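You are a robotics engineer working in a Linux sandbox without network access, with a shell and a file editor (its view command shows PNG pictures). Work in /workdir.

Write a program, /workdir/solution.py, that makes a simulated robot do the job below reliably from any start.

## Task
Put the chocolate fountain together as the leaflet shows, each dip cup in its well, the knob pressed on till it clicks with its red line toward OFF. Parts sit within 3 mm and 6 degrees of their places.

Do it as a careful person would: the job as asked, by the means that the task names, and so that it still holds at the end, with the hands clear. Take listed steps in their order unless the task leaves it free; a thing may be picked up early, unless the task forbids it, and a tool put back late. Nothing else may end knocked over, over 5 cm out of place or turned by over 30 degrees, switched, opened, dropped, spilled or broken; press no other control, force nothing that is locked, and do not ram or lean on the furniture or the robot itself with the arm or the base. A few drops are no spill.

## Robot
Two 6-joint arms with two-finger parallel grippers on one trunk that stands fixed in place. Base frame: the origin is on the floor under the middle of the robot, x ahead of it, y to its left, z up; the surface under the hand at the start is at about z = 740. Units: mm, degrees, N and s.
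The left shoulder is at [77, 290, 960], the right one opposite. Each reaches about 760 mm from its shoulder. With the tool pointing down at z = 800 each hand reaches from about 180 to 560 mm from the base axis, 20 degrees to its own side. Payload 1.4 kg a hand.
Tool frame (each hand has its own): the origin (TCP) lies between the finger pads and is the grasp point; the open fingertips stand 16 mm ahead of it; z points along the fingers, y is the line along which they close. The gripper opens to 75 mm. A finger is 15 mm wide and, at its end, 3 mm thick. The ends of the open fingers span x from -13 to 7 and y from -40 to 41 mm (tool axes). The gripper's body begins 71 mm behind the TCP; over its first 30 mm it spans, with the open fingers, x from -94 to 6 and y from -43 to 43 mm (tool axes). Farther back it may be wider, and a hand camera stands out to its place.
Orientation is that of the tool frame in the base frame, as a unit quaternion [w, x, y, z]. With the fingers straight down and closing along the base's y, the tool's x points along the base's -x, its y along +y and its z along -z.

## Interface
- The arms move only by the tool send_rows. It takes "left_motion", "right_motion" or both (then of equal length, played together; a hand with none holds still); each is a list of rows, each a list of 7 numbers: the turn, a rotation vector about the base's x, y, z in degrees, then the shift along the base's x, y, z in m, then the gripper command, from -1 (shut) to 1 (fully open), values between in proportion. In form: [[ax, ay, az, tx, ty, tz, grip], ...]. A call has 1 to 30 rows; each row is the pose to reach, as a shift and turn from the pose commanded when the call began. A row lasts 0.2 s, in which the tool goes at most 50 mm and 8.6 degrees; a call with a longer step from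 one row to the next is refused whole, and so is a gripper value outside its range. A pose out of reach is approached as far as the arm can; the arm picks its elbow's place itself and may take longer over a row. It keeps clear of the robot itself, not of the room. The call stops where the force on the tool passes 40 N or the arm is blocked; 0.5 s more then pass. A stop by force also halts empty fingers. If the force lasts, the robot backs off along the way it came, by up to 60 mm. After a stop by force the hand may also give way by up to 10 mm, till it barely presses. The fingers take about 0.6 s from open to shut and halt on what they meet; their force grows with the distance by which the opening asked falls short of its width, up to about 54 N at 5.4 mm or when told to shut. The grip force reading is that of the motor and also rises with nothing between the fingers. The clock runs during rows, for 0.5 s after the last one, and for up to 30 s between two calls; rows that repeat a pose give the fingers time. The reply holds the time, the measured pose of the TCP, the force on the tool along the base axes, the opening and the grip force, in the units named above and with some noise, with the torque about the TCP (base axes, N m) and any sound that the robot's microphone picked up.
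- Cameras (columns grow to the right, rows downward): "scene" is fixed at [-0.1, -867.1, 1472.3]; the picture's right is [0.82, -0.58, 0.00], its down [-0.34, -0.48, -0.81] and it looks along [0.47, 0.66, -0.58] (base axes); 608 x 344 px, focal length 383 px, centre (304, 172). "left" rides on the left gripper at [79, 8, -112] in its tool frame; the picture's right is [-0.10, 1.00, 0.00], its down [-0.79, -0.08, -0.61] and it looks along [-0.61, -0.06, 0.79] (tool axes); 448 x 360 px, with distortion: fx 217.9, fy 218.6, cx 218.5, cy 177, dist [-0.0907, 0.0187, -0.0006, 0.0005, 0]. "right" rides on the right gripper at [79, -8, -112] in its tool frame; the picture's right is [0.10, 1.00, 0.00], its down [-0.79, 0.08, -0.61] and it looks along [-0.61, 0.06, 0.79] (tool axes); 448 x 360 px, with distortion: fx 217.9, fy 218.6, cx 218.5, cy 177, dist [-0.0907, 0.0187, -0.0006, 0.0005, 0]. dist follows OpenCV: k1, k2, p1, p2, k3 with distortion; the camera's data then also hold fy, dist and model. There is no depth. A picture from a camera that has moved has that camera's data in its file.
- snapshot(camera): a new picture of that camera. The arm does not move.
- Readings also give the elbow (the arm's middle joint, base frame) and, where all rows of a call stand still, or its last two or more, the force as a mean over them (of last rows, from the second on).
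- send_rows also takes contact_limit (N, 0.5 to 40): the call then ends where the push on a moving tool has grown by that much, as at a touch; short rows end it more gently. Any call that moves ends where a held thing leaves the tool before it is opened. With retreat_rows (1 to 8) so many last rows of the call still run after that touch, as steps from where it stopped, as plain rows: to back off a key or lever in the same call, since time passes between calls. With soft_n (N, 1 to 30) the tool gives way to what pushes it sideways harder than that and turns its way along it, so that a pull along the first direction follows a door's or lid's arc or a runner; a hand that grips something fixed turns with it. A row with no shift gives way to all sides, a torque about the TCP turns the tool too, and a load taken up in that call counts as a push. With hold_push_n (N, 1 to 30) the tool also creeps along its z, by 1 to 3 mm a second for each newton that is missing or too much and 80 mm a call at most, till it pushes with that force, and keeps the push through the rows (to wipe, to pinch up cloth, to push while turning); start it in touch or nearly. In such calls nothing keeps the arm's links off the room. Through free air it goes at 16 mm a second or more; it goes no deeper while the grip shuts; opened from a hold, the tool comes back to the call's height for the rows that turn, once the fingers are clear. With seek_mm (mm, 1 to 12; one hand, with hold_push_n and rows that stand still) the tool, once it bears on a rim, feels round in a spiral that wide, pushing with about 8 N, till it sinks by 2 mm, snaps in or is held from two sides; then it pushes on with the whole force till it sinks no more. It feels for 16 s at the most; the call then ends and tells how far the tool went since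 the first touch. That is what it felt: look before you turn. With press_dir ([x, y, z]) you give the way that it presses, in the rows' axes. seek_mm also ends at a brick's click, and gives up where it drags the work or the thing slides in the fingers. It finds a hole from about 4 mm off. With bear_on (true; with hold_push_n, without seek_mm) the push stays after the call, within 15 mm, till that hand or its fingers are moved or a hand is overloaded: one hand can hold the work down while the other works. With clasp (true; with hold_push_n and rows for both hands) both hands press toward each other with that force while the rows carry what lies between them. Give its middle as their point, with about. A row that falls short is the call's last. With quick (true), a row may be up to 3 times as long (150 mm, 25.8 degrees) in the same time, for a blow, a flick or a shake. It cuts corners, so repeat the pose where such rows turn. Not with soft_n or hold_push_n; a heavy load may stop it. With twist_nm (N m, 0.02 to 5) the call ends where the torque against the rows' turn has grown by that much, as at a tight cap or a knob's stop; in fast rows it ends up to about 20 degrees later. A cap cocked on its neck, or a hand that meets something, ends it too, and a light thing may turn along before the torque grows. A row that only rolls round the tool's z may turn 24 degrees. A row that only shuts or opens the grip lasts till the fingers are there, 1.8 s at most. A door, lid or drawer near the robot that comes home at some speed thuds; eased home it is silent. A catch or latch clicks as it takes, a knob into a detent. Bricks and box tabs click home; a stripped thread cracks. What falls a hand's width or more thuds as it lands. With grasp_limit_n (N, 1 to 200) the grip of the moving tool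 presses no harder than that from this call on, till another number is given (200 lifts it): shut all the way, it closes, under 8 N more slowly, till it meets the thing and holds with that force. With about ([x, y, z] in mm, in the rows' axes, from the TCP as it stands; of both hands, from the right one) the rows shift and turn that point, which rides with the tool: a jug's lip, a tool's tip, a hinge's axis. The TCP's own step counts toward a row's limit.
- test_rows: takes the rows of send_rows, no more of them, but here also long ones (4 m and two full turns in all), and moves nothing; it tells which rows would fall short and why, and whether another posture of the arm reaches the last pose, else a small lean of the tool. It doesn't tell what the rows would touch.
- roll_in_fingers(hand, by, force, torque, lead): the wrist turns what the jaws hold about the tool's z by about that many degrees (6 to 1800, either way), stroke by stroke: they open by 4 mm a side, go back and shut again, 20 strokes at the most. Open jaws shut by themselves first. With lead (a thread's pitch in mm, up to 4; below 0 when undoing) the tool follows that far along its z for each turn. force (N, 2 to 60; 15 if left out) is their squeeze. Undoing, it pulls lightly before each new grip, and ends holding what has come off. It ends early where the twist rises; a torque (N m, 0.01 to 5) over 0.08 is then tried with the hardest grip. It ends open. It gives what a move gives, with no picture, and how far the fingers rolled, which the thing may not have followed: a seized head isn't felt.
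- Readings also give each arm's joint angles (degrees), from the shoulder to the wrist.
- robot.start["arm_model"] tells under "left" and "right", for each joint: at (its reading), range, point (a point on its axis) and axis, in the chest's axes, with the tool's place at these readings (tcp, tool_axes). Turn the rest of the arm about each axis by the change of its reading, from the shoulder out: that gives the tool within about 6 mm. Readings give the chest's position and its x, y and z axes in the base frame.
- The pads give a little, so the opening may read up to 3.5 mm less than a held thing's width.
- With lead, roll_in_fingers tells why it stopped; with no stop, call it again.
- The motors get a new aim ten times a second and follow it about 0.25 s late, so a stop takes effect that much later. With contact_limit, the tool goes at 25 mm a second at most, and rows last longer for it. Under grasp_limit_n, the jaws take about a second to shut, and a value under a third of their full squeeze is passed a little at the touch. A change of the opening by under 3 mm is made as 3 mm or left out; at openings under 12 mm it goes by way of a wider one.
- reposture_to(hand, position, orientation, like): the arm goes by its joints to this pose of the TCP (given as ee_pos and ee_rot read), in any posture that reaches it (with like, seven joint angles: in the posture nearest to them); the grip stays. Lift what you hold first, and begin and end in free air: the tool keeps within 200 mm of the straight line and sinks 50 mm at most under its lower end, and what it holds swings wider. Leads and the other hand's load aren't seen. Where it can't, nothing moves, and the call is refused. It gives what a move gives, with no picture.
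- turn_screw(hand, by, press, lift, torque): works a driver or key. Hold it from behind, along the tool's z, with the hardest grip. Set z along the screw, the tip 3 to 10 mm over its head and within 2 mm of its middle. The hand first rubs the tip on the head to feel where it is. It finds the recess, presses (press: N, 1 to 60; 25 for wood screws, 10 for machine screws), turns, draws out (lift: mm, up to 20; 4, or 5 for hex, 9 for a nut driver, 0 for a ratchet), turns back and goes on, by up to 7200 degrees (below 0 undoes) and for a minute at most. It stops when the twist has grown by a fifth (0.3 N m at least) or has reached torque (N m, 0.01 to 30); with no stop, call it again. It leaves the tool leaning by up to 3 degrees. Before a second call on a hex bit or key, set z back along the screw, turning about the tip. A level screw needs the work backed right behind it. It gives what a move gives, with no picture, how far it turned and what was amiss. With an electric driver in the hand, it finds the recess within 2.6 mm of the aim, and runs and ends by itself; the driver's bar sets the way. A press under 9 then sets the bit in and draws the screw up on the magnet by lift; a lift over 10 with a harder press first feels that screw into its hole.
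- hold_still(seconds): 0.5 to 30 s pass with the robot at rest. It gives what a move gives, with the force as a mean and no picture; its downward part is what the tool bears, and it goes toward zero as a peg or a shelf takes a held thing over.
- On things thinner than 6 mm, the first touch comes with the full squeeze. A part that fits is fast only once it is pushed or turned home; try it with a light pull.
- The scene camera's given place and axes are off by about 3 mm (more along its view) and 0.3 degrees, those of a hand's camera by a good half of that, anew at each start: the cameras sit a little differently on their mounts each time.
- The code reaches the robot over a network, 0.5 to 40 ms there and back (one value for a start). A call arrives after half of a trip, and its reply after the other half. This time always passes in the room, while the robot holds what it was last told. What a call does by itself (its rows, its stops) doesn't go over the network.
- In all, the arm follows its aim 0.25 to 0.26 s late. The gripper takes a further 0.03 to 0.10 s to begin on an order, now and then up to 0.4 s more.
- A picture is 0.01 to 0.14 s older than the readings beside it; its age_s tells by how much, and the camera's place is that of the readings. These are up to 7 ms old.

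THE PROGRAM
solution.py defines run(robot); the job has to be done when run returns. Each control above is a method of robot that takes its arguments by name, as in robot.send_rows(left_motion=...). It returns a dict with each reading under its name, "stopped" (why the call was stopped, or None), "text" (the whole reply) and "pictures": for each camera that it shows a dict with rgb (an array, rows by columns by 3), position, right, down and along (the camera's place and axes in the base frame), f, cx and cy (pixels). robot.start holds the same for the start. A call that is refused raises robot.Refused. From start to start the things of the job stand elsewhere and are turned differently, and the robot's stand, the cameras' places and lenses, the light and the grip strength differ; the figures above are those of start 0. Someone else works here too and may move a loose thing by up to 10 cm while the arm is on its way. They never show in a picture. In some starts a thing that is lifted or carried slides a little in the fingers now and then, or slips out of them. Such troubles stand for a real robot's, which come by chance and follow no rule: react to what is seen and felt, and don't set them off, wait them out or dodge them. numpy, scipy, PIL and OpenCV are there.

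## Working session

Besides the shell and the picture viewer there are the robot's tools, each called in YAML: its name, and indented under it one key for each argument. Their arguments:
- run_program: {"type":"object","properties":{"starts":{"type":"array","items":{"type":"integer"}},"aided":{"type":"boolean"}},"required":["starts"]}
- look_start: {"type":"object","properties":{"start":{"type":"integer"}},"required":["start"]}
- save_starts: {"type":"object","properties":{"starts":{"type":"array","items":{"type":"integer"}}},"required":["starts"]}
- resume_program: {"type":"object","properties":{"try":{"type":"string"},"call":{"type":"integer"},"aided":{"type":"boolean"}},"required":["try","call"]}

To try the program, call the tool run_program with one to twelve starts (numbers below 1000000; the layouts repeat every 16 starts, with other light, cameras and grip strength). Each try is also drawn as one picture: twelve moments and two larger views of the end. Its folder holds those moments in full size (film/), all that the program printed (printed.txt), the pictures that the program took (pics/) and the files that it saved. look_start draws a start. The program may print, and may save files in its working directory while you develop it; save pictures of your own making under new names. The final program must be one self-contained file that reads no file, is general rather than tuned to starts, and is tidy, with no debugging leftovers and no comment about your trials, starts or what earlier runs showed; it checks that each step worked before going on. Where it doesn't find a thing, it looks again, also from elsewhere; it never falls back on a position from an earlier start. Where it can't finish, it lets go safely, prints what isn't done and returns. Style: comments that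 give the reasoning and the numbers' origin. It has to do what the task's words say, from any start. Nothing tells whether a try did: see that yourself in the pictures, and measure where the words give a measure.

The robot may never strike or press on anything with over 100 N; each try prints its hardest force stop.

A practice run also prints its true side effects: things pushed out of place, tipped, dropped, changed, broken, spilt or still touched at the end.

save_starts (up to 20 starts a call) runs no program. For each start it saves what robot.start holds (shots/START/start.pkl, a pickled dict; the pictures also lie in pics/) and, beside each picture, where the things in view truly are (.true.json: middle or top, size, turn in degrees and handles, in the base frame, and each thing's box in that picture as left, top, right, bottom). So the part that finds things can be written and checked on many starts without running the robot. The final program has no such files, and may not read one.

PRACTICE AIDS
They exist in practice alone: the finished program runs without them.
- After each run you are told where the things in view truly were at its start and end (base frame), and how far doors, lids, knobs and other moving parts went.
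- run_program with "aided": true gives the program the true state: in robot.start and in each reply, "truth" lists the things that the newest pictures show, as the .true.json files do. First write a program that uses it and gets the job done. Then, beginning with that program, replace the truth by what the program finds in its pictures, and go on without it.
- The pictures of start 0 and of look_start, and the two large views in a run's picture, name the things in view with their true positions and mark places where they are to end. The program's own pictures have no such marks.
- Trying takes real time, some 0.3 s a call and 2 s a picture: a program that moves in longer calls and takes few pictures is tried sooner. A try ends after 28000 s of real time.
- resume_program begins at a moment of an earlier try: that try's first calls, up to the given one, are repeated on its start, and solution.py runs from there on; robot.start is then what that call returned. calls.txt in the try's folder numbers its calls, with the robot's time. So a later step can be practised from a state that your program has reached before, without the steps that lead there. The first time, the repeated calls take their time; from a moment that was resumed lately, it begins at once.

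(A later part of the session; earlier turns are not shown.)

```bash
cd /workdir; ls; wc -l src/*.py; ls dev; cat dev/o.sh; cat dev/sm.py; cat dev/spy.py
```

```text
build.py
dev
mont.py
pics
runs
shots
solution.py
src
start0
tab.py
v
   156 src/s1_kin.py
   181 src/s2_shapes.py
   106 src/s3_picture.py
   308 src/s4_world.py
   214 src/s5_find.py
   217 src/s6_plan.py
   149 src/s7_arm.py
   550 src/s8_job.py
  1881 total
004_start0_x.pkl
004_start0_xx.pkl
004_start4_x.pkl
004_start4_xx.pkl
F.pkl
an6.py
base0.py
base1.py
base2.py
col.pkl
e1.py
e10.py
e11.py
e12.py
e13.py
e2.py
e3.py
e4.py
e5.py
e6.py
e7.py
e8.py
e9.py
ed.py
fake.py
fit0.py
fit1.py
fit2.py
fit3.py
fit4.py
fit5.py
kin.py
knobviews.pkl
leaf.py
lib.py
o.sh
off.py
p1.py
p2.py
p3.py
p4.py
p5.py
q1.py
q10.py
q11.py
q12.py
q2.py
q3.py
q4.py
q5.py
q6.py
q7.py
q8.py
q9.py
rp.py
sm.py
spy.py
stiff.py
sv.py
t1.py
t10.py
t11.py
t12.py
t13.py
t14.py
t15.py
t2.py
t3.py
t4.py
t5.py
t6.py
t7.py
t8.py
t9.py
z1.py
z2.py
#!/bin/bash
# short view of a run's log
grep -v -E "^  (sightings|line|local|settle|direct|mark|gap|jump)" /workdir/runs/$1/out.txt | sed -E 's/nudge \[[^]]*\] //; s/rest \[[^]]*\] //; s/ +/ /g' | cut -c1-${2:-170}
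from lib import *
import re,os
SEAT={'knob':[(-67,0,35)],'basin':[(17.6,0,95)],'long sleeve':[(17.6,0,138)],'large tier':[(17.6,0,168)],'short sleeve':[(17.6,0,191),(17.6,0,237)],'medium tier':[(17.6,0,214)],'small tier':[(17.6,0,260)],'auger':[(17.6,0,182.5)],'crown':[(17.6,0,281)],**{n:[(*p,35)] for n,p in WELLS.items()}}
def summary(d):
    txt=open(d+'/out.txt').read();out=[]
    for blk in re.split(r'^@ ',txt,flags=re.M)[1:]:
        L=blk.splitlines();name=' '.join(L[1].split()[:-1]) if len(L)>1 else '?';n=lambda k:sum(l.startswith('  '+k) for l in L);ev=[]
        if n('dip')>2:ev.append('%d dips'%n('dip'))
        if n('down')>1:ev.append('%d downs'%n('down'))
        if n('sink')>18:ev.append('%d sinks'%n('sink'))
        un=collections.Counter(l.strip()[:60] for l in L if l.startswith(('  UNABLE','  DROPPED','  MISSING','  VACANT','STOP','  MOVED','NOT')))
        ev+=[k+(' x%d'%v if v>1 else '') for k,v in un.items()]
        ev+=[l.strip()[:70] for l in L if l.startswith('  [') and not('snap' in l and name=='knob')][:3]
        if name=='knob' and 'snap' not in blk:ev.append('NO SNAP')
        if ev:out.append('  '+name+': '+'; '.join(ev))
    if 'Traceback' in txt:out.append('  '+' | '.join(txt.strip().splitlines()[-4:])[:300])
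    L=pickle.load(open(d+'/calls.pkl','rb'));last={};B=None;first=None
    for i,c in enumerate(L):
        T=c[2].get('truth') or []
        for t in T:
            if t['name']=='fountain base':B=t;first=first or t
        for t in T:
            n=TN.get(t['name'])
            if n in SEAT and B:
                P=Pose(B['centre'][:2]+[740],about_z(B['yaw']+90))@Pose([1,0,0]);o=P.to_local(t['centre'])-np.array(SEAT[n]);k=np.linalg.norm(o,axis=1).argmin()
                last[n,k]=(o[k],t['tilt'],wrap(t['yaw']-B['yaw']),i)
    bad=['%s %s t%d #%d'%(n,o.round(1),t,i) for (n,k),(o,t,y,i) in last.items() if np.linalg.norm(o)>2.3 or t>2]
    s='%s: %d calls %.0fs'%(os.path.basename(d),len(L),[c[2]['clock'] for c in L if 'clock' in c[2]][-1])
    if B:s+=' | knob yaw %s base moved %s %.0f | off: %s'%(last.get(('knob',0),[0,0,'?'])[2],np.subtract(B['centre'],first['centre'])[:2],B['yaw']-first['yaw'],bad)
    print('\n'.join([s]+out))
for a in sys.argv[1:]:
    for d in sorted(glob.glob('/workdir/runs/%s*'%a)):summary(d)


# ---- dev only
import pickle,builtins,traceback,os
np.set_printoptions(precision=1,suppress=True,linewidth=220)
_OUT=open("out.txt","w");_LOG=[];_HOOK=[None]
def print(*a):
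    _OUT.write(" ".join(str(x) for x in a)+"\n");_OUT.flush()
_TN={'fountain base':'base','fountain basin':'basin','long tower sleeve':'long sleeve','short tower sleeve':'short sleeve','large fountain tier':'large tier','medium fountain tier':'medium tier','small fountain tier':'small tier','fountain auger':'auger','fountain crown':'crown','control knob':'knob','fountain leaflet':'leaflet','auger holder':'holder',**{c+' dip cup':c+' cup' for c in('pink','teal','yellow','purple')}}
_TRUTH={}
def extras(r): return {k:v for k,v in r.items() if not k.startswith(('left_','right_','left joints','right joints','chest','clock','pictures','text','truth','stopped','arm_model'))}
def _strip(r):
    r=dict(r)
    if r.get('pictures'): r['pictures']={k:{a:b for a,b in v.items() if a!='rgb'} for k,v in r['pictures'].items()}
    return r
class Spy:
    def __init__(s,robot): s._r=robot;s.start=robot.start;s.Refused=robot.Refused;_LOG.append(('start',{},_strip(robot.start)))
    def __getattr__(s,n):
        def f(**k):
            r=getattr(s._r,n)(**k);_LOG.append((n,k,_strip(r)))
            if n=='snapshot':
                _TRUTH['now']=r.get('truth') or []
                for t in _TRUTH['now']:
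                    if t['name']=='fountain base':_TRUTH['base']=t
            e={a:b for a,b in extras(r).items() if 'mean' not in a}
            if e and n!='snapshot':print('  [%d]'%(len(_LOG)-1),e)
            return r
        return f
def debug(job,pictures,fit,thing):
    picture=pictures[-1];w=job.world;s='  #%d %s'%(len(_LOG)-1,' '.join('%s%.2f'%(p.side[0],fit.share(p.side)) for p in pictures))
    s+=' base %.2f rest %s'%(fit.share(job.base),w.state[w.rest[picture.side]][:3])
    low=[(t.name,round(float(fit.share(t)),2)) for t in w.known() if fit.length(t)>15 and fit.share(t)<.35 and t is not thing and t.name not in('auger','holder')]
    if thing is not None and thing.anchor is not None:
        B=w.pose(job.base);P=B.inverse()@w.pose(thing);c=P.to_world(UP*thing.kind.height/2)
        s+=' | %s %.2f/%.0f nudge %s seat %s lean %.1f'%(thing.name[:6],fit.share(thing),fit.length(thing),w.state[thing.slot][:5],P.p-job.seat(thing),P.lean())
        tb=_TRUTH.get('base');T=[t for t in _TRUTH.get('now',[]) if _TN.get(t['name'])==thing.name]
        if tb and T:
            TB=Pose(tb['centre'][:2]+[740],about_z(tb['yaw']+90))@Pose([1,0,0]);t=min(T,key=lambda t:np.linalg.norm(TB.to_local(t['centre'])-c))
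            s+=' | err %s tilt %s'%(c-TB.to_local(t['centre']),t['tilt'])
            if thing.name=='knob':s+=' yaw %.0f'%wrap(t['yaw']-tb['yaw'])
    print(s,low or '')
_EV=[];_DEPTH=[0]
def _wrap(name):
    g=getattr(World,name)
    def enc(a):
        if isinstance(a,Thing):return ('T',int(a.slot[0]))
        if isinstance(a,Picture):return ('P',a.call,a.side,a.q,a.gap)
        if isinstance(a,Pose):return ('F',a.p.copy(),a.R.copy())
        if isinstance(a,list):return [enc(x) for x in a]
        if isinstance(a,tuple):return ('U',[enc(x) for x in a])
        return a
    def f(self,*a,**k):
        if not _DEPTH[0]:_EV.append(('q',len(_LOG)-1,dict(self.q),{}));_EV.append((name,len(_LOG)-1,[enc(x) for x in a],{i:enc(x) for i,x in k.items()}))
        _DEPTH[0]+=1
        try:return g(self,*a,**k)
        finally:_DEPTH[0]-=1
    setattr(World,name,f)
for _n in('put','loosen','match','refit','track'):_wrap(_n)
_pi=Picture.__init__
def _init(s,data,side,q,gap,mount):_pi(s,data,side,q,gap,mount);s.call=len(_LOG)-1;s.gap=gap
Picture.__init__=_init
_fa=find_all
def find_all(w,pics):
    _DEPTH[0]+=1;_fa(w,pics);_DEPTH[0]-=1
    for t in w.known():_EV.append(('put',len(_LOG)-1,[('T',int(t.slot[0])),('F',t.anchor.p,t.anchor.R),np.zeros(6)],{}))
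    _EV.append(('state',len(_LOG)-1,[w.state.copy(),w.spread.copy(),dict(w.q),dict(w.looked)],{}))
class Quit(Exception):pass
def dropped(job,part):
    p=job.world.pose(part);r=job.arms.robot.snapshot(camera='scene')
    print('  DROPPED from',p.p,[(t['centre'],t['tilt']) for t in r.get('truth') or [] if _TN.get(t['name'])==part.name])
def checkpoint(job,part):
    w,a=job.world,job.arms;F=lambda p:p and (p.p,p.R)
    pickle.dump(dict(call=len(_LOG)-1,state=w.state,spread=w.spread,q=w.q,looked=w.looked,things=[(F(t.anchor),w.things.index(t.carrier) if isinstance(t.carrier,Thing) else t.carrier,t.mark) for t in w.things],
      aim={s:F(p) for s,p in a.aim.items()},mounts={s:F(p) for s,p in w.mounts.items()},opening=a.opening,lag=a.lag,hue=a.table_hue,table=job.table,truth=_TRUTH,chest=a.robot.start['chest position']),open('ck%d.pkl'%job.parts.index(part),'wb'))
    print('@',job.parts.index(part),'call',len(_LOG)-1)
def restore(robot,path):
    d=pickle.load(open(path,'rb'));robot.start=dict(robot.start);robot.start['chest position']=d['chest']
    robot.start['pictures']={s:dict(position=[0,0,0],right=[1,0,0],down=[0,1,0],along=[0,0,1]) for s in SIDES}
    job=Job(robot);w,a=job.world,job.arms;w.state,w.spread,w.q=d['state'],d['spread'],d['q'];w.looked=d.get('looked',dict(w.q));F=lambda p:p and Pose(*p)
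    for t,(an,c,m) in zip(w.things,d['things']):t.anchor,t.carrier,t.mark=F(an),w.things[c] if isinstance(c,int) else c,m
    a.aim={s:F(p) for s,p in d['aim'].items()};w.mounts.update({s:F(p) for s,p in d['mounts'].items()});a.opening,a.lag,a.table_hue,job.table=d['opening'],d['lag'],d['hue'],d['table'];_TRUTH.update(d['truth'])
    _LOG[0][2]['mounts']=d['mounts'];_EV.clear()
    for t in w.known():_EV.append(('put',0,[('T',int(t.slot[0])),('F',t.anchor.p,t.anchor.R),np.zeros(6),('T',int(t.carrier.slot[0])) if isinstance(t.carrier,Thing) else t.carrier],{}))
    _EV.append(('state',0,[w.state.copy(),w.spread.copy(),dict(w.q),dict(w.looked)],{}))
    return job
_run=run
def run(robot):
    try:_run(Spy(robot))
    except Exception:
        print(traceback.format_exc());builtins.print(traceback.format_exc()[-400:])
    finally:
        if not _HOOK[0]:pickle.dump(_LOG,open('calls.pkl','wb'));pickle.dump(_EV,open('events.pkl','wb'))
```

```bash
cd /workdir; cat src/s8.py
```

```text
cat: src/s8.py: No such file or directory
```

```bash
cd /workdir; head -c 29000 src/s8_job.py
```

```text
# --------------------------------------------------------------------- job

TOWER = ("basin", "long sleeve", "large tier", "short sleeve", "medium tier", "short sleeve", "small tier")
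STEPS = ("knob", *WELLS, *TOWER, "auger", "crown")  # the leaflet's order
# Looking poses of the left hand (the right one mirrors them): distance and heading from the
# arm's foot, height and tilt. Together they cover all of the table that is in reach.
SURVEY = ((270, -50, 1020, 5), (270, -5, 1020, 5), (270, 40, 1020, 5),
          (440, 30, 1050, 25), (440, -5, 1050, 25), (440, -40, 1050, 25))
VIEW_CHANGES = ((0, 0, 0, 0), (40, 15, -20, 10), (-20, -10, 30, 5))
REST = (280, 35, 1040, 15)
# By about so much (mm, degrees) an arm errs anew in a posture far from those seen, and the light base is nudged.
ARM_JUMPS = np.diag([3.0, 3.0, 3.0, 1.0, 1.0, 1.0])
BASE_JUMPS = np.diag([4.0, 4.0, 0.0, 0.0, 0.0, 1.5])[[0, 1, 5]]
NARROW = 6.0  # nearly shut fingers hide the least of the picture

# Which hand carries a part, its tilt and headings (degrees), and where to if not to the seat.
Move = collections.namedtuple("Move", "side tilt take_heading leave_heading stop_over")


def spiral(count, stretch):
    """Offsets that start at nothing and evenly fill ever more of an ellipse, each far from the one before."""
    return np.array([stretch @ about_z(137.5 * step)[:2, 0] * np.sqrt(step / count) for step in range(count)])


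class Job:
    def __init__(self, robot):
        self.arms = Arms(robot, ("base", "holder", "leaflet") + STEPS)
        self.world = self.arms.world
        self.parts = self.world.things[3:]
        self.base = self.world["base"]
        self.table = None  # for each cell of the area, how surely it is bare table
        self.move = None   # the one last planned
        self.view_changes = itertools.cycle(VIEW_CHANGES)

    # ---- looking

    def polar_pose(self, side, radius, heading, height, tilt):
        heading = heading if side == "left" else -heading
        place = self.arms.chains[side].foot * [1, 1, 0] + about_z(heading) @ [radius, 0, height]
        return Pose(place, tool_axes(heading, tilt))

    def held(self, side):
        return next((thing for thing in self.world.known() if thing.carrier == side), None)

    def way(self, side, goal):
        load = self.held(side)
        balls = hand_balls(round(max(self.arms.gap(side), self.arms.opening[side])))
        if load:
            balls = np.vstack([balls, load_balls(load.kind, self.world.hand(side).inverse() @ self.world.pose(load))])
        legs = Planner(self.world, [load], opposite(side)).route(side, goal, balls)
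        if legs is None:
            raise Unable("no way is clear")
        return legs

    def travel(self, side, goal):
        self.arms.follow({side: self.way(side, goal)})

    def rest(self, side):
        pose = self.polar_pose(side, *REST)
        if np.linalg.norm(self.world.hand(side).p - pose.p) > 25:
            self.travel(side, pose)

    def look_around(self):
        """Pictures of the whole table, from those looking poses that are clear; each time from somewhat elsewhere."""
        pictures, planner, change = [], Planner(self.world), next(self.view_changes)
        self.arms.opening = dict.fromkeys(SIDES, NARROW)
        # The hands sweep the same way, so that they never both reach for the middle.
        for views in zip(SURVEY, SURVEY[2::-1] + SURVEY[:2:-1]):
            poses = {side: self.polar_pose(side, *np.add(view, change)) for side, view in zip(SIDES, views)}
            poses = {side: pose if planner.pose_cost(side, [pose], hand_balls(NARROW)) < 40
                     else self.polar_pose(side, *REST) for side, pose in poses.items()}
            self.arms.follow({side: self.way(side, pose) for side, pose in poses.items()}, stride=45.0)
            pictures += [self.arms.picture(side) for side in SIDES]
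        self.arms.follow({side: self.way(side, self.polar_pose(side, *REST)) for side in SIDES}, stride=45.0)
        return pictures

    def survey(self):
        """Find all things. Without the base nothing can be done, and the others that stand tall must be kept clear of."""
        pictures = []
        for _ in VIEW_CHANGES:
            pictures += self.look_around()
            for side in SIDES:
                own = [picture for picture in pictures if picture.side == side]
                self.arms.table_hue[side] = table_hue(self.world, own)
                for picture in own:
                    picture.label(self.arms.table_hue[side])
            find_all(self.world, pictures)
            self.arms.note(self.arms.reply)
            if all(thing.anchor for thing in self.world.things[:3]):
                break
        if self.base.anchor is None:
            raise Unable("the fountain's base is nowhere to be seen")
        self.take_stock(pictures)

    def take_stock(self, pictures):
        """What follows from the things just found."""
        auger, holder, knob = (self.world[name] for name in ("auger", "holder", "knob"))
        if auger.anchor is None and holder.anchor:
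            self.world.put(auger, Pose(IN_HOLDER), [1.5, 1.5, 0, 1, 1, 0], holder)
        for picture in pictures if knob.anchor and knob.carrier is None else ():
            self.read_mark(picture, knob)
        self.table = colour_map(self.world, pictures, "table", 0)

    def look_again(self):
        """Look over the table anew, for what has been moved or dropped."""
        world = self.world
        print("  MISSING", [thing.name for thing in self.parts if thing.anchor is None])  #dbg
        for side in SIDES:
            self.rest(side)
        pictures = self.look_around()
        fit = match_each(world, pictures)
        for thing in world.things[:3]:
            if thing.anchor is None or fit.length(thing) > 50 and fit.share(thing) < 0.35:
                print("  MOVED", thing.name, fit.share(thing))  #dbg
                find_square_thing(world, pictures, thing)
                match_each(world, pictures, [thing] if thing.anchor else [], rough=True)
        for part in self.parts:
            if part.anchor and part.name != "auger" and fit.length(part) > 25 and fit.share(part) < 0.25:
                print("  MOVED", part.name, fit.share(part), fit.length(part))  #dbg
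                if part.carrier is None:
                    part.anchor = None
        find_round_parts(world, pictures, [part for part in self.parts if part.anchor is None and part.name != "auger"])
        match_each(world, pictures)
        self.take_stock(pictures)
        self.arms.note(self.arms.reply)

    def look(self, sides, part, pictures=None):
        """Refine everything from a picture of each of these hands. Returns how well the part fits."""
        world = self.world
        pictures = pictures or [self.arms.picture(side) for side in sides]
        suspects = [*((side, ARM_JUMPS) for side in sides), (self.base, BASE_JUMPS)]
        if part.carrier in SIDES:  # it may have slid or swung since the last look
            world.loosen(part.slot, 0.5 * world.grip_doubt(part))
            suspects.append((part, 4 * world.grip_doubt(part)))
        fit = world.track(pictures, suspects)
        debug(self, pictures, fit, part)  #dbg
        for picture in pictures:
            if part.name == "knob":
                self.read_mark(picture, part)
            for other in self.parts:
                if (other.anchor and other.carrier is None and fit.length(other) and fit.share(other) < 0.4
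                        and vacant(world, picture, other)):
                    print("  VACANT", other.name, fit.share(other))  #dbg
                    find_round_parts(world, [picture], [other])
        return fit.share(part)

    def look_at_loose(self, side, part):
        """Look at a part on the table, which may have been pushed a little since it was seen."""
        picture, expected = self.arms.picture(side), self.world.pose(part).p
        if part.name != "auger":
            places = AREA.reshape(-1, 3)
            found = sightings(self.world, picture, part.kind, places[np.linalg.norm(places - expected, axis=1) < 35])
            print("  sightings", [(place - expected, round(score, 2)) for place, score in found])  #dbg
            if found and np.linalg.norm(found[0][0] - expected) > 5:
                self.world.put(part, Pose(found[0][0], self.world.pose(part).R), 3 * ON_TABLE)
            self.world.loosen(part.slot, ON_TABLE)
        self.look([side], part, [picture])

    def read_mark(self, picture, knob):
        """Refine the direction of the knob's red line, in the knob's frame, if the picture shows its top."""
        reading = red_line(picture, self.world.camera(picture), self.world.pose(knob))
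        if reading:
            angle, doubt = reading
            print("  mark %.1f +- %.1f" % reading, "to base %.1f" % wrap(bearing(self.world.pose(knob).R @ about_z(angle)[:, 0]) - bearing(self.world.pose(self.base).R[:, 1])))  #dbg
            if knob.mark is not None and abs(wrap(angle - knob.mark[0])) < 3 * np.hypot(doubt, knob.mark[1]):
                share = knob.mark[1]**2 / (knob.mark[1]**2 + doubt**2)
                angle, doubt = knob.mark[0] + share * wrap(angle - knob.mark[0]), doubt * np.sqrt(share)
            knob.mark = angle, doubt

    # ---- seats

    def seat(self, part):
        """The part's place in the base's frame."""
        if part.name == "knob":
            return np.array([SHAFT_X, 0.0, 26.5])
        if part.name in WELLS:
            return np.array([*WELLS[part.name], 12.0])
        if part.name == "auger":
            return np.array([HOUSING_X, 0.0, HOUSING_TOP - SPIGOT])
        below = [other for other in self.parts[:self.parts.index(part)] if other.name in TOWER]
        return np.array([HOUSING_X, 0.0, HOUSING_TOP - SPIGOT + sum(other.kind.height - SPIGOT for other in below)])

    def depth(self, part):
        """How far the part goes down from its first touch to its seat."""
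        return {"knob": 11.0, "auger": 210.0, "crown": 22.0}.get(part.name, 14.0 if part.name in WELLS else SPIGOT)

    def lift(self, part):
        """How far the part has to go straight up to be clear of where it stands."""
        return 70.0 if part.name == "auger" else 25.0

    def needed_turn(self, part):
        """Degrees by which the part has to be turned; None if it is the same all round."""
        if part.name != "knob" or part.mark is None:
            return None
        line = self.world.pose(part).R @ about_z(part.mark[0])[:, 0]
        return bearing(self.world.pose(self.base).R[:, 1]) - bearing(line)  # OFF lies along the base's y

    # ---- choosing

    def plan(self, part):
        """How to bring the part to its seat, or first to a place on the table from where that goes better."""
        kind, auger = part.kind, part.name == "auger"
        planner = Planner(self.world, [part, self.world["holder"]] if auger else [part])
        here = Site(kind, self.world.pose(part).p, taking_gap(kind), self.lift(part))
        seat = Site(kind, self.world.pose(self.base).to_world(self.seat(part)), leaving_gap(kind), self.depth(part) + 15)
        take, leave = planner.grasp_costs(here), planner.grasp_costs(seat)
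        needed = self.needed_turn(part)
        steps = np.arange(len(HEADINGS))
        allowed = np.zeros(len(steps)) if needed is None else HOPELESS * (steps != round(needed / 10) % len(steps))

        def offer(site, costs, totals, further):
            step = (pair_costs(take, costs) + totals).argmin()
            side, angles = best_pair(take, costs, step)
            if needed is not None and site is seat:
                angles[2] = angles[1] + needed
            cost, *angles = planner.polish((here, site), side, angles, rigid=needed is not None)
            return cost + totals[step] + further, Move(side, *angles, None if site is seat else site.place)

        offers = [offer(seat, leave, allowed, 0.0)]
        print("  direct", round(offers[0][0], 1), "take", take.min((1, 2)), "leave", leave.min((1, 2)))  #dbg
        detour = 20.0
        if offers[0][0] > min(BARRED, take.min() + leave.min() + detour) and not auger:
            for place in self.free_places(part, here.place, seat.place):
                site = here._replace(place=place)
                over = planner.grasp_costs(site)
                second = pair_costs(over, leave)
                offers.append(offer(site, over, [(second + np.roll(allowed, -step)).min() for step in steps], detour))
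        cost, move = min(offers, key=lambda offer: offer[0])
        print("  plan", round(cost, 1), move.side, np.array(move[1:4]), move.stop_over)  #dbg
        if cost > BARRED:
            raise Unable("no grasp is in reach and clear of other things")
        return move

    def replan(self, part, move, put_down):
        """The same for a part that is in the hand already, as it now lies between the fingers."""
        side, world, auger = part.carrier, self.world, part.name == "auger"
        planner, gap = Planner(world, [part, world["holder"]] if auger else [part]), leaving_gap(part.kind)
        seat = Site(part.kind, world.pose(self.base).to_world(self.seat(part)), gap, self.depth(part) + 15)
        moves = [move._replace(leave_heading=heading, stop_over=None) for heading in range(0, 360, 5)]
        offers = [] if put_down else [(planner.site_cost(seat, side, self.over_seat(part, move, 0)), move) for move in moves]
        if min(offers, default=[BARRED], key=lambda offer: offer[0])[0] > BARRED / 4:
            places = [world.pose(world["holder"]).to_world(IN_HOLDER)] if auger else self.free_places(part, seat.place, seat.place)
            offers += [(planner.site_cost(Site(part.kind, place, gap, self.lift(part)), side,
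                                          self.hand_for(part, side, place, move.leave_heading)) + 100, move._replace(stop_over=place))
                       for place in places for move in moves[::2]]
        cost, move = min(offers, default=(HOPELESS, None), key=lambda offer: offer[0])
        print("  replan", round(cost, 1), move)  #dbg
        if cost > BARRED:
            raise Unable("it can't be put anywhere as it is held")
        return move

    def free_places(self, part, here, seat):
        """A few places of bare table, well apart, that make for a short way."""
        bare = cv2.distanceTransform((self.table > 0.5).astype(np.uint8), cv2.DIST_L2, 5) * CELL
        places = AREA[::5, ::5][bare[::5, ::5] > part.kind.radius + 12]
        room = np.min([solid.distance(pose.to_local(places + 5 * UP)) for solid, pose in self.world.solids([part])], axis=0)
        reaches = np.array([np.linalg.norm((places - chain.foot)[:, :2], axis=1) for chain in self.arms.chains.values()])
        costs = (np.linalg.norm(places - here, axis=1) + np.linalg.norm(places - seat, axis=1)) / 10
        costs += np.maximum(0, 60 - room + part.kind.radius) + np.maximum(0, reaches.min(0) - 420) / 3
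        costs += np.maximum(0, reaches.max(0) - 520) / 8
        costs[room < part.kind.radius + 15] = np.inf
        chosen = []
        while len(chosen) < 8 and costs.min(initial=np.inf) < np.inf:
            chosen.append(places[costs.argmin()])
            costs[np.linalg.norm(places - chosen[-1], axis=1) < 55] = np.inf
        return chosen

    # ---- handling

    def gripping(self, part, side):
        """Whether the jaws stand at the part's width. The pads give by up to 3.5 mm."""
        return -5.5 < self.arms.gap(side) - part.kind.width < 3.0

    def take(self, part, move):
        arms, world, side = self.arms, self.world, move.side

        def grasp():
            middle = world.pose(part).to_world(part.kind.grip_height * UP)
            return grasp_pose(part.kind, middle - part.kind.grip_height * UP, move.take_heading, move.tilt)

        planned, needed = grasp(), self.needed_turn(part)
        arms.opening[side] = taking_gap(part.kind)
        self.travel(side, hover_pose(planned))
        self.look_at_loose(side, part)
        if part.anchor is None or np.linalg.norm(grasp().p - planned.p) > 12:
            raise Unable("it is not where it was seen")
        if part.name == "knob" and (needed is None or abs(wrap(self.needed_turn(part) - needed)) > 8):
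            raise Unable("its red line was not seen, or not rightly")
        arms.settle(side, grasp(), GRIP_POINT, 2.0)
        self.look([side], part)
        if part.anchor is None:
            self.draw_back(side)
            raise Unable("it has gone from between the fingers")
        if np.linalg.norm(world.hand(side).p - grasp().p) > 2.0:
            arms.settle(side, grasp(), GRIP_POINT, 1.5)
        arms.fingers(side, 0.0, grasp_limit_n=10 if part.name in WELLS else 200)  # a cup cracks at 25 N
        print("  gap", arms.gap(side), arms.reply[side + "_gripper_force"])  #dbg
        if not self.gripping(part, side):
            arms.fingers(side, taking_gap(part.kind))
            self.draw_back(side)
            part.anchor = None
            raise Unable("the fingers did not close on it")
        local = world.hand(side).inverse() @ world.pose(part)
        print("  local", local.to_world(part.kind.grip_height * UP) - GRIP_POINT, local.R[:, 2])  #dbg
        local.p[1] -= local.to_world(part.kind.grip_height * UP)[1]  # the jaws centre it
        world.put(part, local, np.zeros(6), side)
        world.loosen(part.slot, 1.5 * world.grip_doubt(part))
        part.mark = part.mark and (part.mark[0], np.hypot(part.mark[1], 1.0))  # the jaws may have turned it a little
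        arms.line(side, world.hand(side).shifted(self.lift(part) * UP))
        self.look([side], part)

    def hand_for(self, part, side, place, heading):
        """The hand's pose that has the held part upright at the place."""
        hand = self.world.hand(side)
        local = hand.inverse() @ self.world.pose(part)
        up = hand.R @ local.R[:, 2]
        axes = turn(unit(np.cross(up, UP)) * np.degrees(np.arccos(np.clip(up[2], -1, 1)))) @ hand.R
        axes = about_z(heading + 90 - bearing(axes[:, 1])) @ axes
        return Pose(place - axes @ local.p, axes)

    def watch(self, part, move, unlike):
        """Bring the free hand to where it sees the held part's foot, along another line than `unlike`.

        One camera tells a part's distance only by its size. Returns the new line of sight, or None.
        """
        side, world, target = opposite(move.side), self.world, self.world.pose(part).p
        self.arms.opening[side] = NARROW
        way_down = [world.joints_for(move.side, self.over_seat(part, move, height))
                    for height in np.linspace(0, self.depth(part) + 15, 4)]
        planner = Planner(world, (), move.side, way_down)
        offers = []
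        for cost, pose in planner.viewpoints(side, target, hand_balls(NARROW)):
            eye = (pose @ world.mounts[side]).p
            sight = unit(target - eye)
            if not world.hidden(target[None] - 30 * sight, eye, world.solids([part]))[0]:
                offers.append((cost + 20 * (unit(sight[:2]) @ unit(unlike[:2]))**2 + 20 * abs(sight[2] + 0.6), pose, sight))
        for cost, pose, sight in sorted(offers, key=lambda offer: offer[0])[:10]:
            try:
                print("  watch", round(cost), pose.p, sight, unlike)  #dbg
                self.travel(side, pose)
                return sight
            except Unable:
                continue
        return None

    def off_seat(self, part):
        """How far the part's foot is from its seat."""
        return self.world.pose(part).p - self.world.pose(self.base).to_world(self.seat(part))

    def over_seat(self, part, move, height, aside=(0.0, 0.0)):
        """The hand's pose that has the held part so high over its seat."""
        needed, world = self.needed_turn(part), self.world
        heading = move.leave_heading if needed is None else bearing(world.hand(move.side).R[:, 1]) - 90 + needed
        return self.hand_for(part, move.side, world.pose(self.base).to_world(self.seat(part)) + [*aside, height], heading)

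    def line_up(self, part, move, eyes):
        """Hold the part just over its first touch."""
        height = self.depth(part) + 4
        for _ in range(3):
            self.arms.line(move.side, self.over_seat(part, move, height))
            self.look(eyes, part)
            if np.linalg.norm(self.off_seat(part) - height * UP) < 2.5:
                break

    def feel_in(self, part, move, asides):
        """Dip the held part at each of these offsets from its seat, till it goes in. Returns whether it did.

        The arm is so soft that a part which lands on a rim bears on it with a few newtons
        only. The readings tell that, as the hand stays high.
        """
        arms, side, depth = self.arms, move.side, self.depth(part)
        for aside in asides:
            arms.line(side, self.over_seat(part, move, depth + 3, aside))
            a = self.off_seat(part)  #dbg
            arms.line(side, self.over_seat(part, move, depth - 8, aside), 5.0, free=False)
            print("  dip", aside, a, self.off_seat(part), arms.reply[side + "_force"])  #dbg
            if self.off_seat(part)[2] < depth - 3:
                return True
        return False

    def lower(self, part, move, eyes):
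        """Take a part that has entered its seat all the way down. Returns whether it got there."""
        self.arms.line(move.side, self.over_seat(part, move, -2, self.off_seat(part)[:2] / 2), 5.0, free=False)
        self.look(eyes, part)
        print("  down", self.off_seat(part), self.arms.reply[move.side + "_force"])  #dbg
        return self.off_seat(part)[2] < 4.5

    def sink_auger(self, auger, move, eyes):
        """Lower the auger through the tower, in steps so short that it bears lightly on what it meets.

        Its foot may catch on the ledge at each joint. It is then lifted off that and tried a little aside.
        """
        arms, side, asides = self.arms, move.side, iter(spiral(24, 4.0 * np.eye(2)))
        aside = next(asides)
        for step in itertools.count():
            height = max(self.off_seat(auger)[2] - 13, -4)
            arms.line(side, self.over_seat(auger, move, height, aside), 8.0, free=False)
            reached = self.off_seat(auger)[2]
            print("  sink", round(height, 1), aside, self.off_seat(auger), round(self.world.pose(auger).lean(), 1), arms.reply[side + "_force"])  #dbg
            if reached < 3.5:
                return True
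            if reached > height + 7:
                aside = next(asides, None)
                if aside is None:
                    return False
                arms.line(side, self.over_seat(auger, move, reached + 5, aside))
            if step % 2:
                self.look(eyes, auger)

    def press_knob(self, knob, move):
        """Press ever harder till it clicks. Such fits take up to 25 N; some of the push is lost to the joints' friction."""
        arms, world, side = self.arms, self.world, move.side
        q, point = world.q[side], world.hand(side).to_local(world.pose(knob).p)
        for force in (8, 14, 20, 26, 32):
            if not arms.clicked:
                arms.press(side, q, point, force)
                print("  press", force, self.off_seat(knob), arms.reply[side + "_force"])  #dbg
        arms.press(side, world.q[side], point, 0.0)
        self.look([side], knob)
        if not arms.clicked:
            raise Unable("it did not click")

    def let_go(self, part, side):
        """Open, draw back, and return a picture of the part."""
        self.arms.fingers(side, leaving_gap(part.kind))
        self.draw_back(side)
        return self.arms.picture(side)

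    def draw_back(self, side):
        """Take the open fingers off a part: back and up, as far as that is in reach."""
        hand = self.world.hand(side)
        goals = hover_pose(hand), hand.shifted(-60 * hand.R[:, 2]), hand.shifted(-35 * hand.R[:, 2])
        self.arms.line(side, max(goals, key=lambda goal: min(self.arms.chains[side].margin(self.world.joints_for(side, goal)), 0)))

    def check_seat(self, part, pictures):
        """Let the part's estimate go free, and see whether it stays in the seat. If not, it counts as loose again."""
        world, seated = self.world, part.anchor
        world.match(pictures, [thing for thing in world.known() if thing is not part])
        share = world.refit(pictures, part, [seated], [2, 2, 2, 3, 3, 0])
        if share < 0.6:
            share = world.refit(pictures, part, [seated.shifted(lift * UP) for lift in (0, 4, 8, 12)], [3, 3, 2, 8, 8, 0])
        print("  check", round(share, 2), self.off_seat(part), round(world.local(part).lean(), 1))  #dbg
        if share < 0.3:
            part.anchor = part.carrier = None
        elif np.linalg.norm(self.off_seat(part)) > 4 or world.local(part).lean() > 6:
            world.put(part, world.pose(part), [1.5, 1.5, 1.5, 3, 3, 0])
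        else:
            world.put(part, seated, [0.6, 0.6, 0.4, 0.4, 0.4, 0], self.base)
        if part.carrier is None:
            raise Unable("it did not stay in its seat")

    def put_on(self, part, move):
        world, side, self.arms.clicked = self.world, move.side, False
        self.travel(side, self.over_seat(part, move, self.depth(part) + 15))
        eyes, sight = [side], world.hand(side).R[:, 2] - world.hand(side).R[:, 0]
        self.look(eyes, part)
        # The other hand helps to look where the play is smallest, and wherever a try has failed.
        views = {"knob": 1, "auger": 2}.get(part.name, 0)
        # The aim goes round in a spiral, in case the estimate is off. That is drawn out along the camera's
        # line of sight, where the estimate is worst, and finest for the knob, whose bore has the least play.
        dips = 8 if part.name == "knob" else 2
        stretch = about_z(bearing(sight))[:2, :2] * [5.0, 2.2]
        for count, asides in enumerate(spiral(10 * dips, stretch).reshape(-1, dips, 2)):
            for _ in range(views if count == 0 else count == 1 and views == 0):
                sight = self.watch(part, move, sight)
                if sight is None:
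                    break
                eyes = SIDES
                world.loosen(part.slot, 2 * world.grip_doubt(part))
                self.look(eyes, part)
            self.line_up(part, move, eyes)
            if self.feel_in(part, move, asides) and (part.name == "auger" or self.lower(part, move, eyes) or self.arms.clicked):
                break
        else:
            raise Unable("it would not go into its seat")
        if part.name == "knob":
            self.press_knob(part, move)
        if part.name == "auger":
            self.sink_auger(part, move, eyes)
        world.put(part, Pose(self.seat(part), about_z(bearing((world.pose(self.base).inverse() @ world.pose(part)).R[:, 0]))),
                  np.zeros(6), self.base)
        picture = self.let_go(part, side)
        self.check_seat(part, [picture])
        self.look([side], part, [picture])

    def set_down(self, part, move):
        arms, world, side = self.arms, self.world, move.side
        self.travel(side, self.hand_for(part, side, move.stop_over + self.lift(part) * UP, move.leave_heading))
        self.look([side], part)
        for height in (self.lift(part) - 12, -2):
            arms.line(side, self.hand_for(part, side, move.stop_over + height * UP, move.leave_heading), 5.0, free=False)
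        pose = world.pose(part)
        if part.name == "auger":
            world.put(part, Pose(IN_HOLDER), [1.5, 1.5, 0, 1, 1, 0], world["holder"])
        else:
            world.put(part, Pose([*pose.p[:2], TABLE_Z], about_z(bearing(pose.R[:, 0]))), 1.5 * ON_TABLE)
        self.look([side], part, [self.let_go(part, side)])

    def fit(self, part):
        """Bring the part to its seat. After two failures it starts afresh: it puts the part down and looks again."""
        failures, reason = 0, "it did not get to its seat"
        for _ in range(12):
            print(part.name, self.arms.reply["clock"])  #dbg
            try:
                if part.carrier in SIDES:
                    self.move = self.replan(part, self.move, put_down=failures >= 2)
                else:
                    if part.anchor is None or failures >= 2:
                        failures = 0
                        self.look_again()
                    if part.anchor is None:
                        raise Unable("it is nowhere to be seen")
                    self.move = self.plan(part)
                    self.rest(opposite(self.move.side))
                    self.take(part, self.move)
                (self.put_on if self.move.stop_over is None else self.set_down)(part, self.move)
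            except Unable as trouble:
                failures, reason = failures + 1, trouble
                print("  UNABLE", trouble)  #dbg
                if part.carrier in SIDES and not self.gripping(part, part.carrier):
                    dropped(self, part)  #dbg
          
```

```bash
cd /workdir; tail -c +29001 src/s8_job.py; cat src/s7_arm.py
```

```text
          part.anchor = part.carrier = None
            if part.carrier is self.base:
                return
        raise Unable(f"the {part.name}: {reason}")

    def stand_clear(self):
        """Put down what is still held, and take both hands away."""
        for side in SIDES:
            try:
                part = self.held(side)
                if part:
                    self.set_down(part, self.replan(part, self.move, put_down=True))
                self.rest(side)
            except Unable as trouble:
                print(f"The {side} hand could not be taken clear: {trouble}.")


def run(robot):
    job = Job(robot)
    try:
        job.survey()
        for part in job.parts:
            checkpoint(job, part)  #dbg
            job.fit(part)
    except Unable as trouble:
        print(f"Stopped at {trouble}. Not in place:", ", ".join(part.name for part in job.parts if part.carrier is not job.base))
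    job.stand_clear()


# -------------------------------------------------------------------- arms

class Unable(Exception):
    """A step can't be done as things are; the message says why."""


def opposite(side):
    return SIDES[side == "left"]


def read_pose(reply, side):
    w, x, y, z = reply[f"{side}_ee_rot"]
    return Pose(reply[f"{side}_ee_pos"], Rotation.from_quat([x, y, z, w]).as_matrix())


def camera_pose(data):
    axes = np.array([data["right"], data["down"], data["along"]], float).T
    return Pose(data["position"], Rotation.from_matrix(axes).as_matrix())


class Arms:
    """Moves the hands to true poses, and takes their pictures."""

    # Degrees by which friction leaves each joint behind its command, and over which
    # travel that builds up after a reversal; both fitted to the readings of short moves.
    LAG, SLACK = np.array([0.14, 0.33, 0.22, 0.3, 0.25, 0.14]), 0.2
    STIFFNESS = np.array([80.0, 80.0, 80.0, 10.0, 10.0, 10.0])  # N m per radian, from the force readings

    def __init__(self, robot, names):
        self.robot, self.reply = robot, robot.start
        chest = np.array(robot.start["chest position"], float)
        self.chains = {side: Chain(chest + [60.0, y, 0.0]) for side, y in zip(SIDES, (300.0, -300.0))}
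        self.aim = {side: read_pose(self.reply, side) for side in SIDES}
        mounts = {side: self.aim[side].inverse() @ camera_pose(robot.start["pictures"][side]) for side in SIDES}
        self.world = World(self.chains, mounts, names)
        self.opening = dict.fromkeys(SIDES, 75.0)
        self.lag = {side: np.zeros(6) for side in SIDES}
        self.table_hue = {}
        self.clicked = False
        self.note(robot.start)

    def note(self, reply):
        self.reply = reply
        self.clicked |= any(sound in str(reply.get("heard")) for sound in ("snap", "click"))
        for side in SIDES:
            self.world.q[side] = self.chains[side].solve(read_pose(reply, side))

    def gap(self, side):
        return self.reply[f"{side}_finger_gap"]

    def commands(self, side, legs, stride):
        """Poses to command, one a row, that take the joints along the legs; and where they should end."""
        chain, q, lag = self.chains[side], self.world.q[side], self.lag[side]
        poses = [self.aim[side]]
        for leg in legs:
            path = np.array([q, *leg])
            steps = [chain.pose(a).twist_to(chain.pose(b)) for a, b in zip(path, path[1:])]
            # Near its full reach the elbow is truly up to 30 degrees from its reading. That gap closes at only
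            # 5 degrees a second, and the hand strays by centimetres meanwhile, so it must change more slowly still.
            bends = path[:, 2] - chain.STRAIGHT
            drifts = np.abs(np.diff(np.hypot(bends, 32.0) - bends))
            rows = np.r_[0, np.cumsum([max(np.linalg.norm(step[:3]) / stride, np.linalg.norm(step[3:]) / 6.0, drift / 0.7, 1e-6)
                                       for step, drift in zip(steps, drifts)])]
            # A first short step takes up the slack; the leg eases out so that its corner isn't cut.
            marks = np.linspace(0, rows[-1], int(np.ceil(rows[-1])) + 1)
            marks = np.r_[0.15 * marks[1], marks[1:-1], rows[-1] - 0.25 * marks[1], rows[-1]]
            for mark in marks:
                target = np.array([np.interp(mark, rows, angles) for angles in path.T])
                lag += (self.LAG * np.sign(target - q) - lag) * (1 - np.exp(-np.abs(target - q) / self.SLACK))
                q, pose = target, chain.pose(target + lag)
                step = poses[-1].twist_to(pose)
                count = int(max(np.linalg.norm(step[:3]) / 48, np.linalg.norm(step[3:]) / 8.3)) + 1
                poses += [poses[-1].twisted(step * (i + 1) / count) for i in range(count)]
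        return poses[1:], q

    def send(self, poses, **options):
        """Play rows for one hand or both. Returns whether they ran to their end."""
        count = max(map(len, poses.values()))
        poses = {side: rows + rows[-1:] * (count - len(rows)) for side, rows in poses.items()}
        for first in range(0, count, 30):
            motions = {f"{side}_motion": [[*twist[3:].tolist(), *(twist[:3] / 1000).tolist(), self.opening[side] / 37.5 - 1]
                                          for twist in map(self.aim[side].twist_to, rows[first:first + 30])]
                       for side, rows in poses.items()}
            try:
                self.note(self.robot.send_rows(**motions, **options))
            except self.robot.Refused as refusal:
                raise Unable(f"a move was refused: {refusal}") from refusal
            if self.reply["stopped"] or any("out of reach" in key for key in self.reply):
                print("STOP", self.reply["stopped"], [k for k in self.reply if "reach" in k])  #dbg
                self.aim.update({side: read_pose(self.reply, side) for side in poses})
                return False
            self.aim.update({side: rows[first:first + 30][-1] for side, rows in poses.items()})
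        return True

    def follow(self, legs, stride=35.0, free=True):
        """Take each hand in `legs` along its legs, at `stride` mm a row."""
        plans = {side: self.commands(side, path, stride) for side, path in legs.items() if path}
        if plans and not self.send({side: poses for side, (poses, _) in plans.items()}):
            raise Unable("the arm was stopped on its way")
        for side, (_, q) in plans.items() if free else ():
            # What is left is sag under a load, or an aim that a stop has shifted: aim off by part of it next time.
            miss = self.chains[side].pose(q).twist_to(read_pose(self.reply, side))
            self.aim[side] = self.aim[side].twisted(0.25 * miss)

    def line(self, side, goal, stride=15.0, free=True):
        """Straight to the goal."""
        start = self.world.hand(side)
        twist = start.twist_to(goal)
        shares = np.linspace(0, 1, int(np.linalg.norm(twist) / 10) + 2)[1:]
        leg = [self.world.joints_for(side, start.twisted(twist * share)) for share in shares]
        if self.chains[side].margin(leg[-1]) < -6:
            raise Unable("a place is out of reach")
        self.follow({side: [leg]}, stride, free)

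    def settle(self, side, goal, point, tolerance, stride=15.0):
        """Go to the goal, and correct till the readings put `point` (tool frame) that near its place."""
        for count in range(3):
            self.line(side, goal, stride)
            twist = self.world.hand(side).twist_to(goal)
            miss = self.world.hand(side).to_world(point) - goal.to_world(point)
            if np.linalg.norm(miss * [1, 1, 0.5]) < tolerance and np.linalg.norm(twist[3:]) < 1.0:
                break
        print("  settle", count + 1, miss, twist[3:])  #dbg

    def press(self, side, q, point, force):
        """From joint angles q, command so much beyond that `point` (tool frame) presses straight down."""
        chain = self.chains[side]
        levers = np.array([chain.pose(q + np.degrees(1e-4) * joint).to_world(point)[2] for joint in np.eye(6)])
        levers = (levers - chain.pose(q).to_world(point)[2]) / 1e-4 / 1000
        twist = self.aim[side].twist_to(chain.pose(q - np.degrees(force * levers / self.STIFFNESS)))
        count = int(max(np.linalg.norm(twist[:3]) / 10, np.linalg.norm(twist[3:]) / 2)) + 1
        return self.send({side: [self.aim[side].twisted(twist * min(1, (i + 1) / count)) for i in range(count + 1)]})

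    def fingers(self, side, opening, **options):
        self.opening[side] = float(opening)
        self.send({side: [self.aim[side]]}, **options)

    def picture(self, side):
        data = self.robot.snapshot(camera=side)["pictures"][side]
        mount = self.world.mounts[side]
        self.world.q[side] = self.chains[side].solve(camera_pose(data) @ mount.inverse())
        picture = Picture(data, side, self.world.q[side], self.gap(side), mount)
        other = opposite(side)
        picture.blank_hand(self.world.hand(other).inverse() @ self.world.camera(picture), self.gap(other))
        if side in self.table_hue:
            picture.label(self.table_hue[side])
        return picture
```

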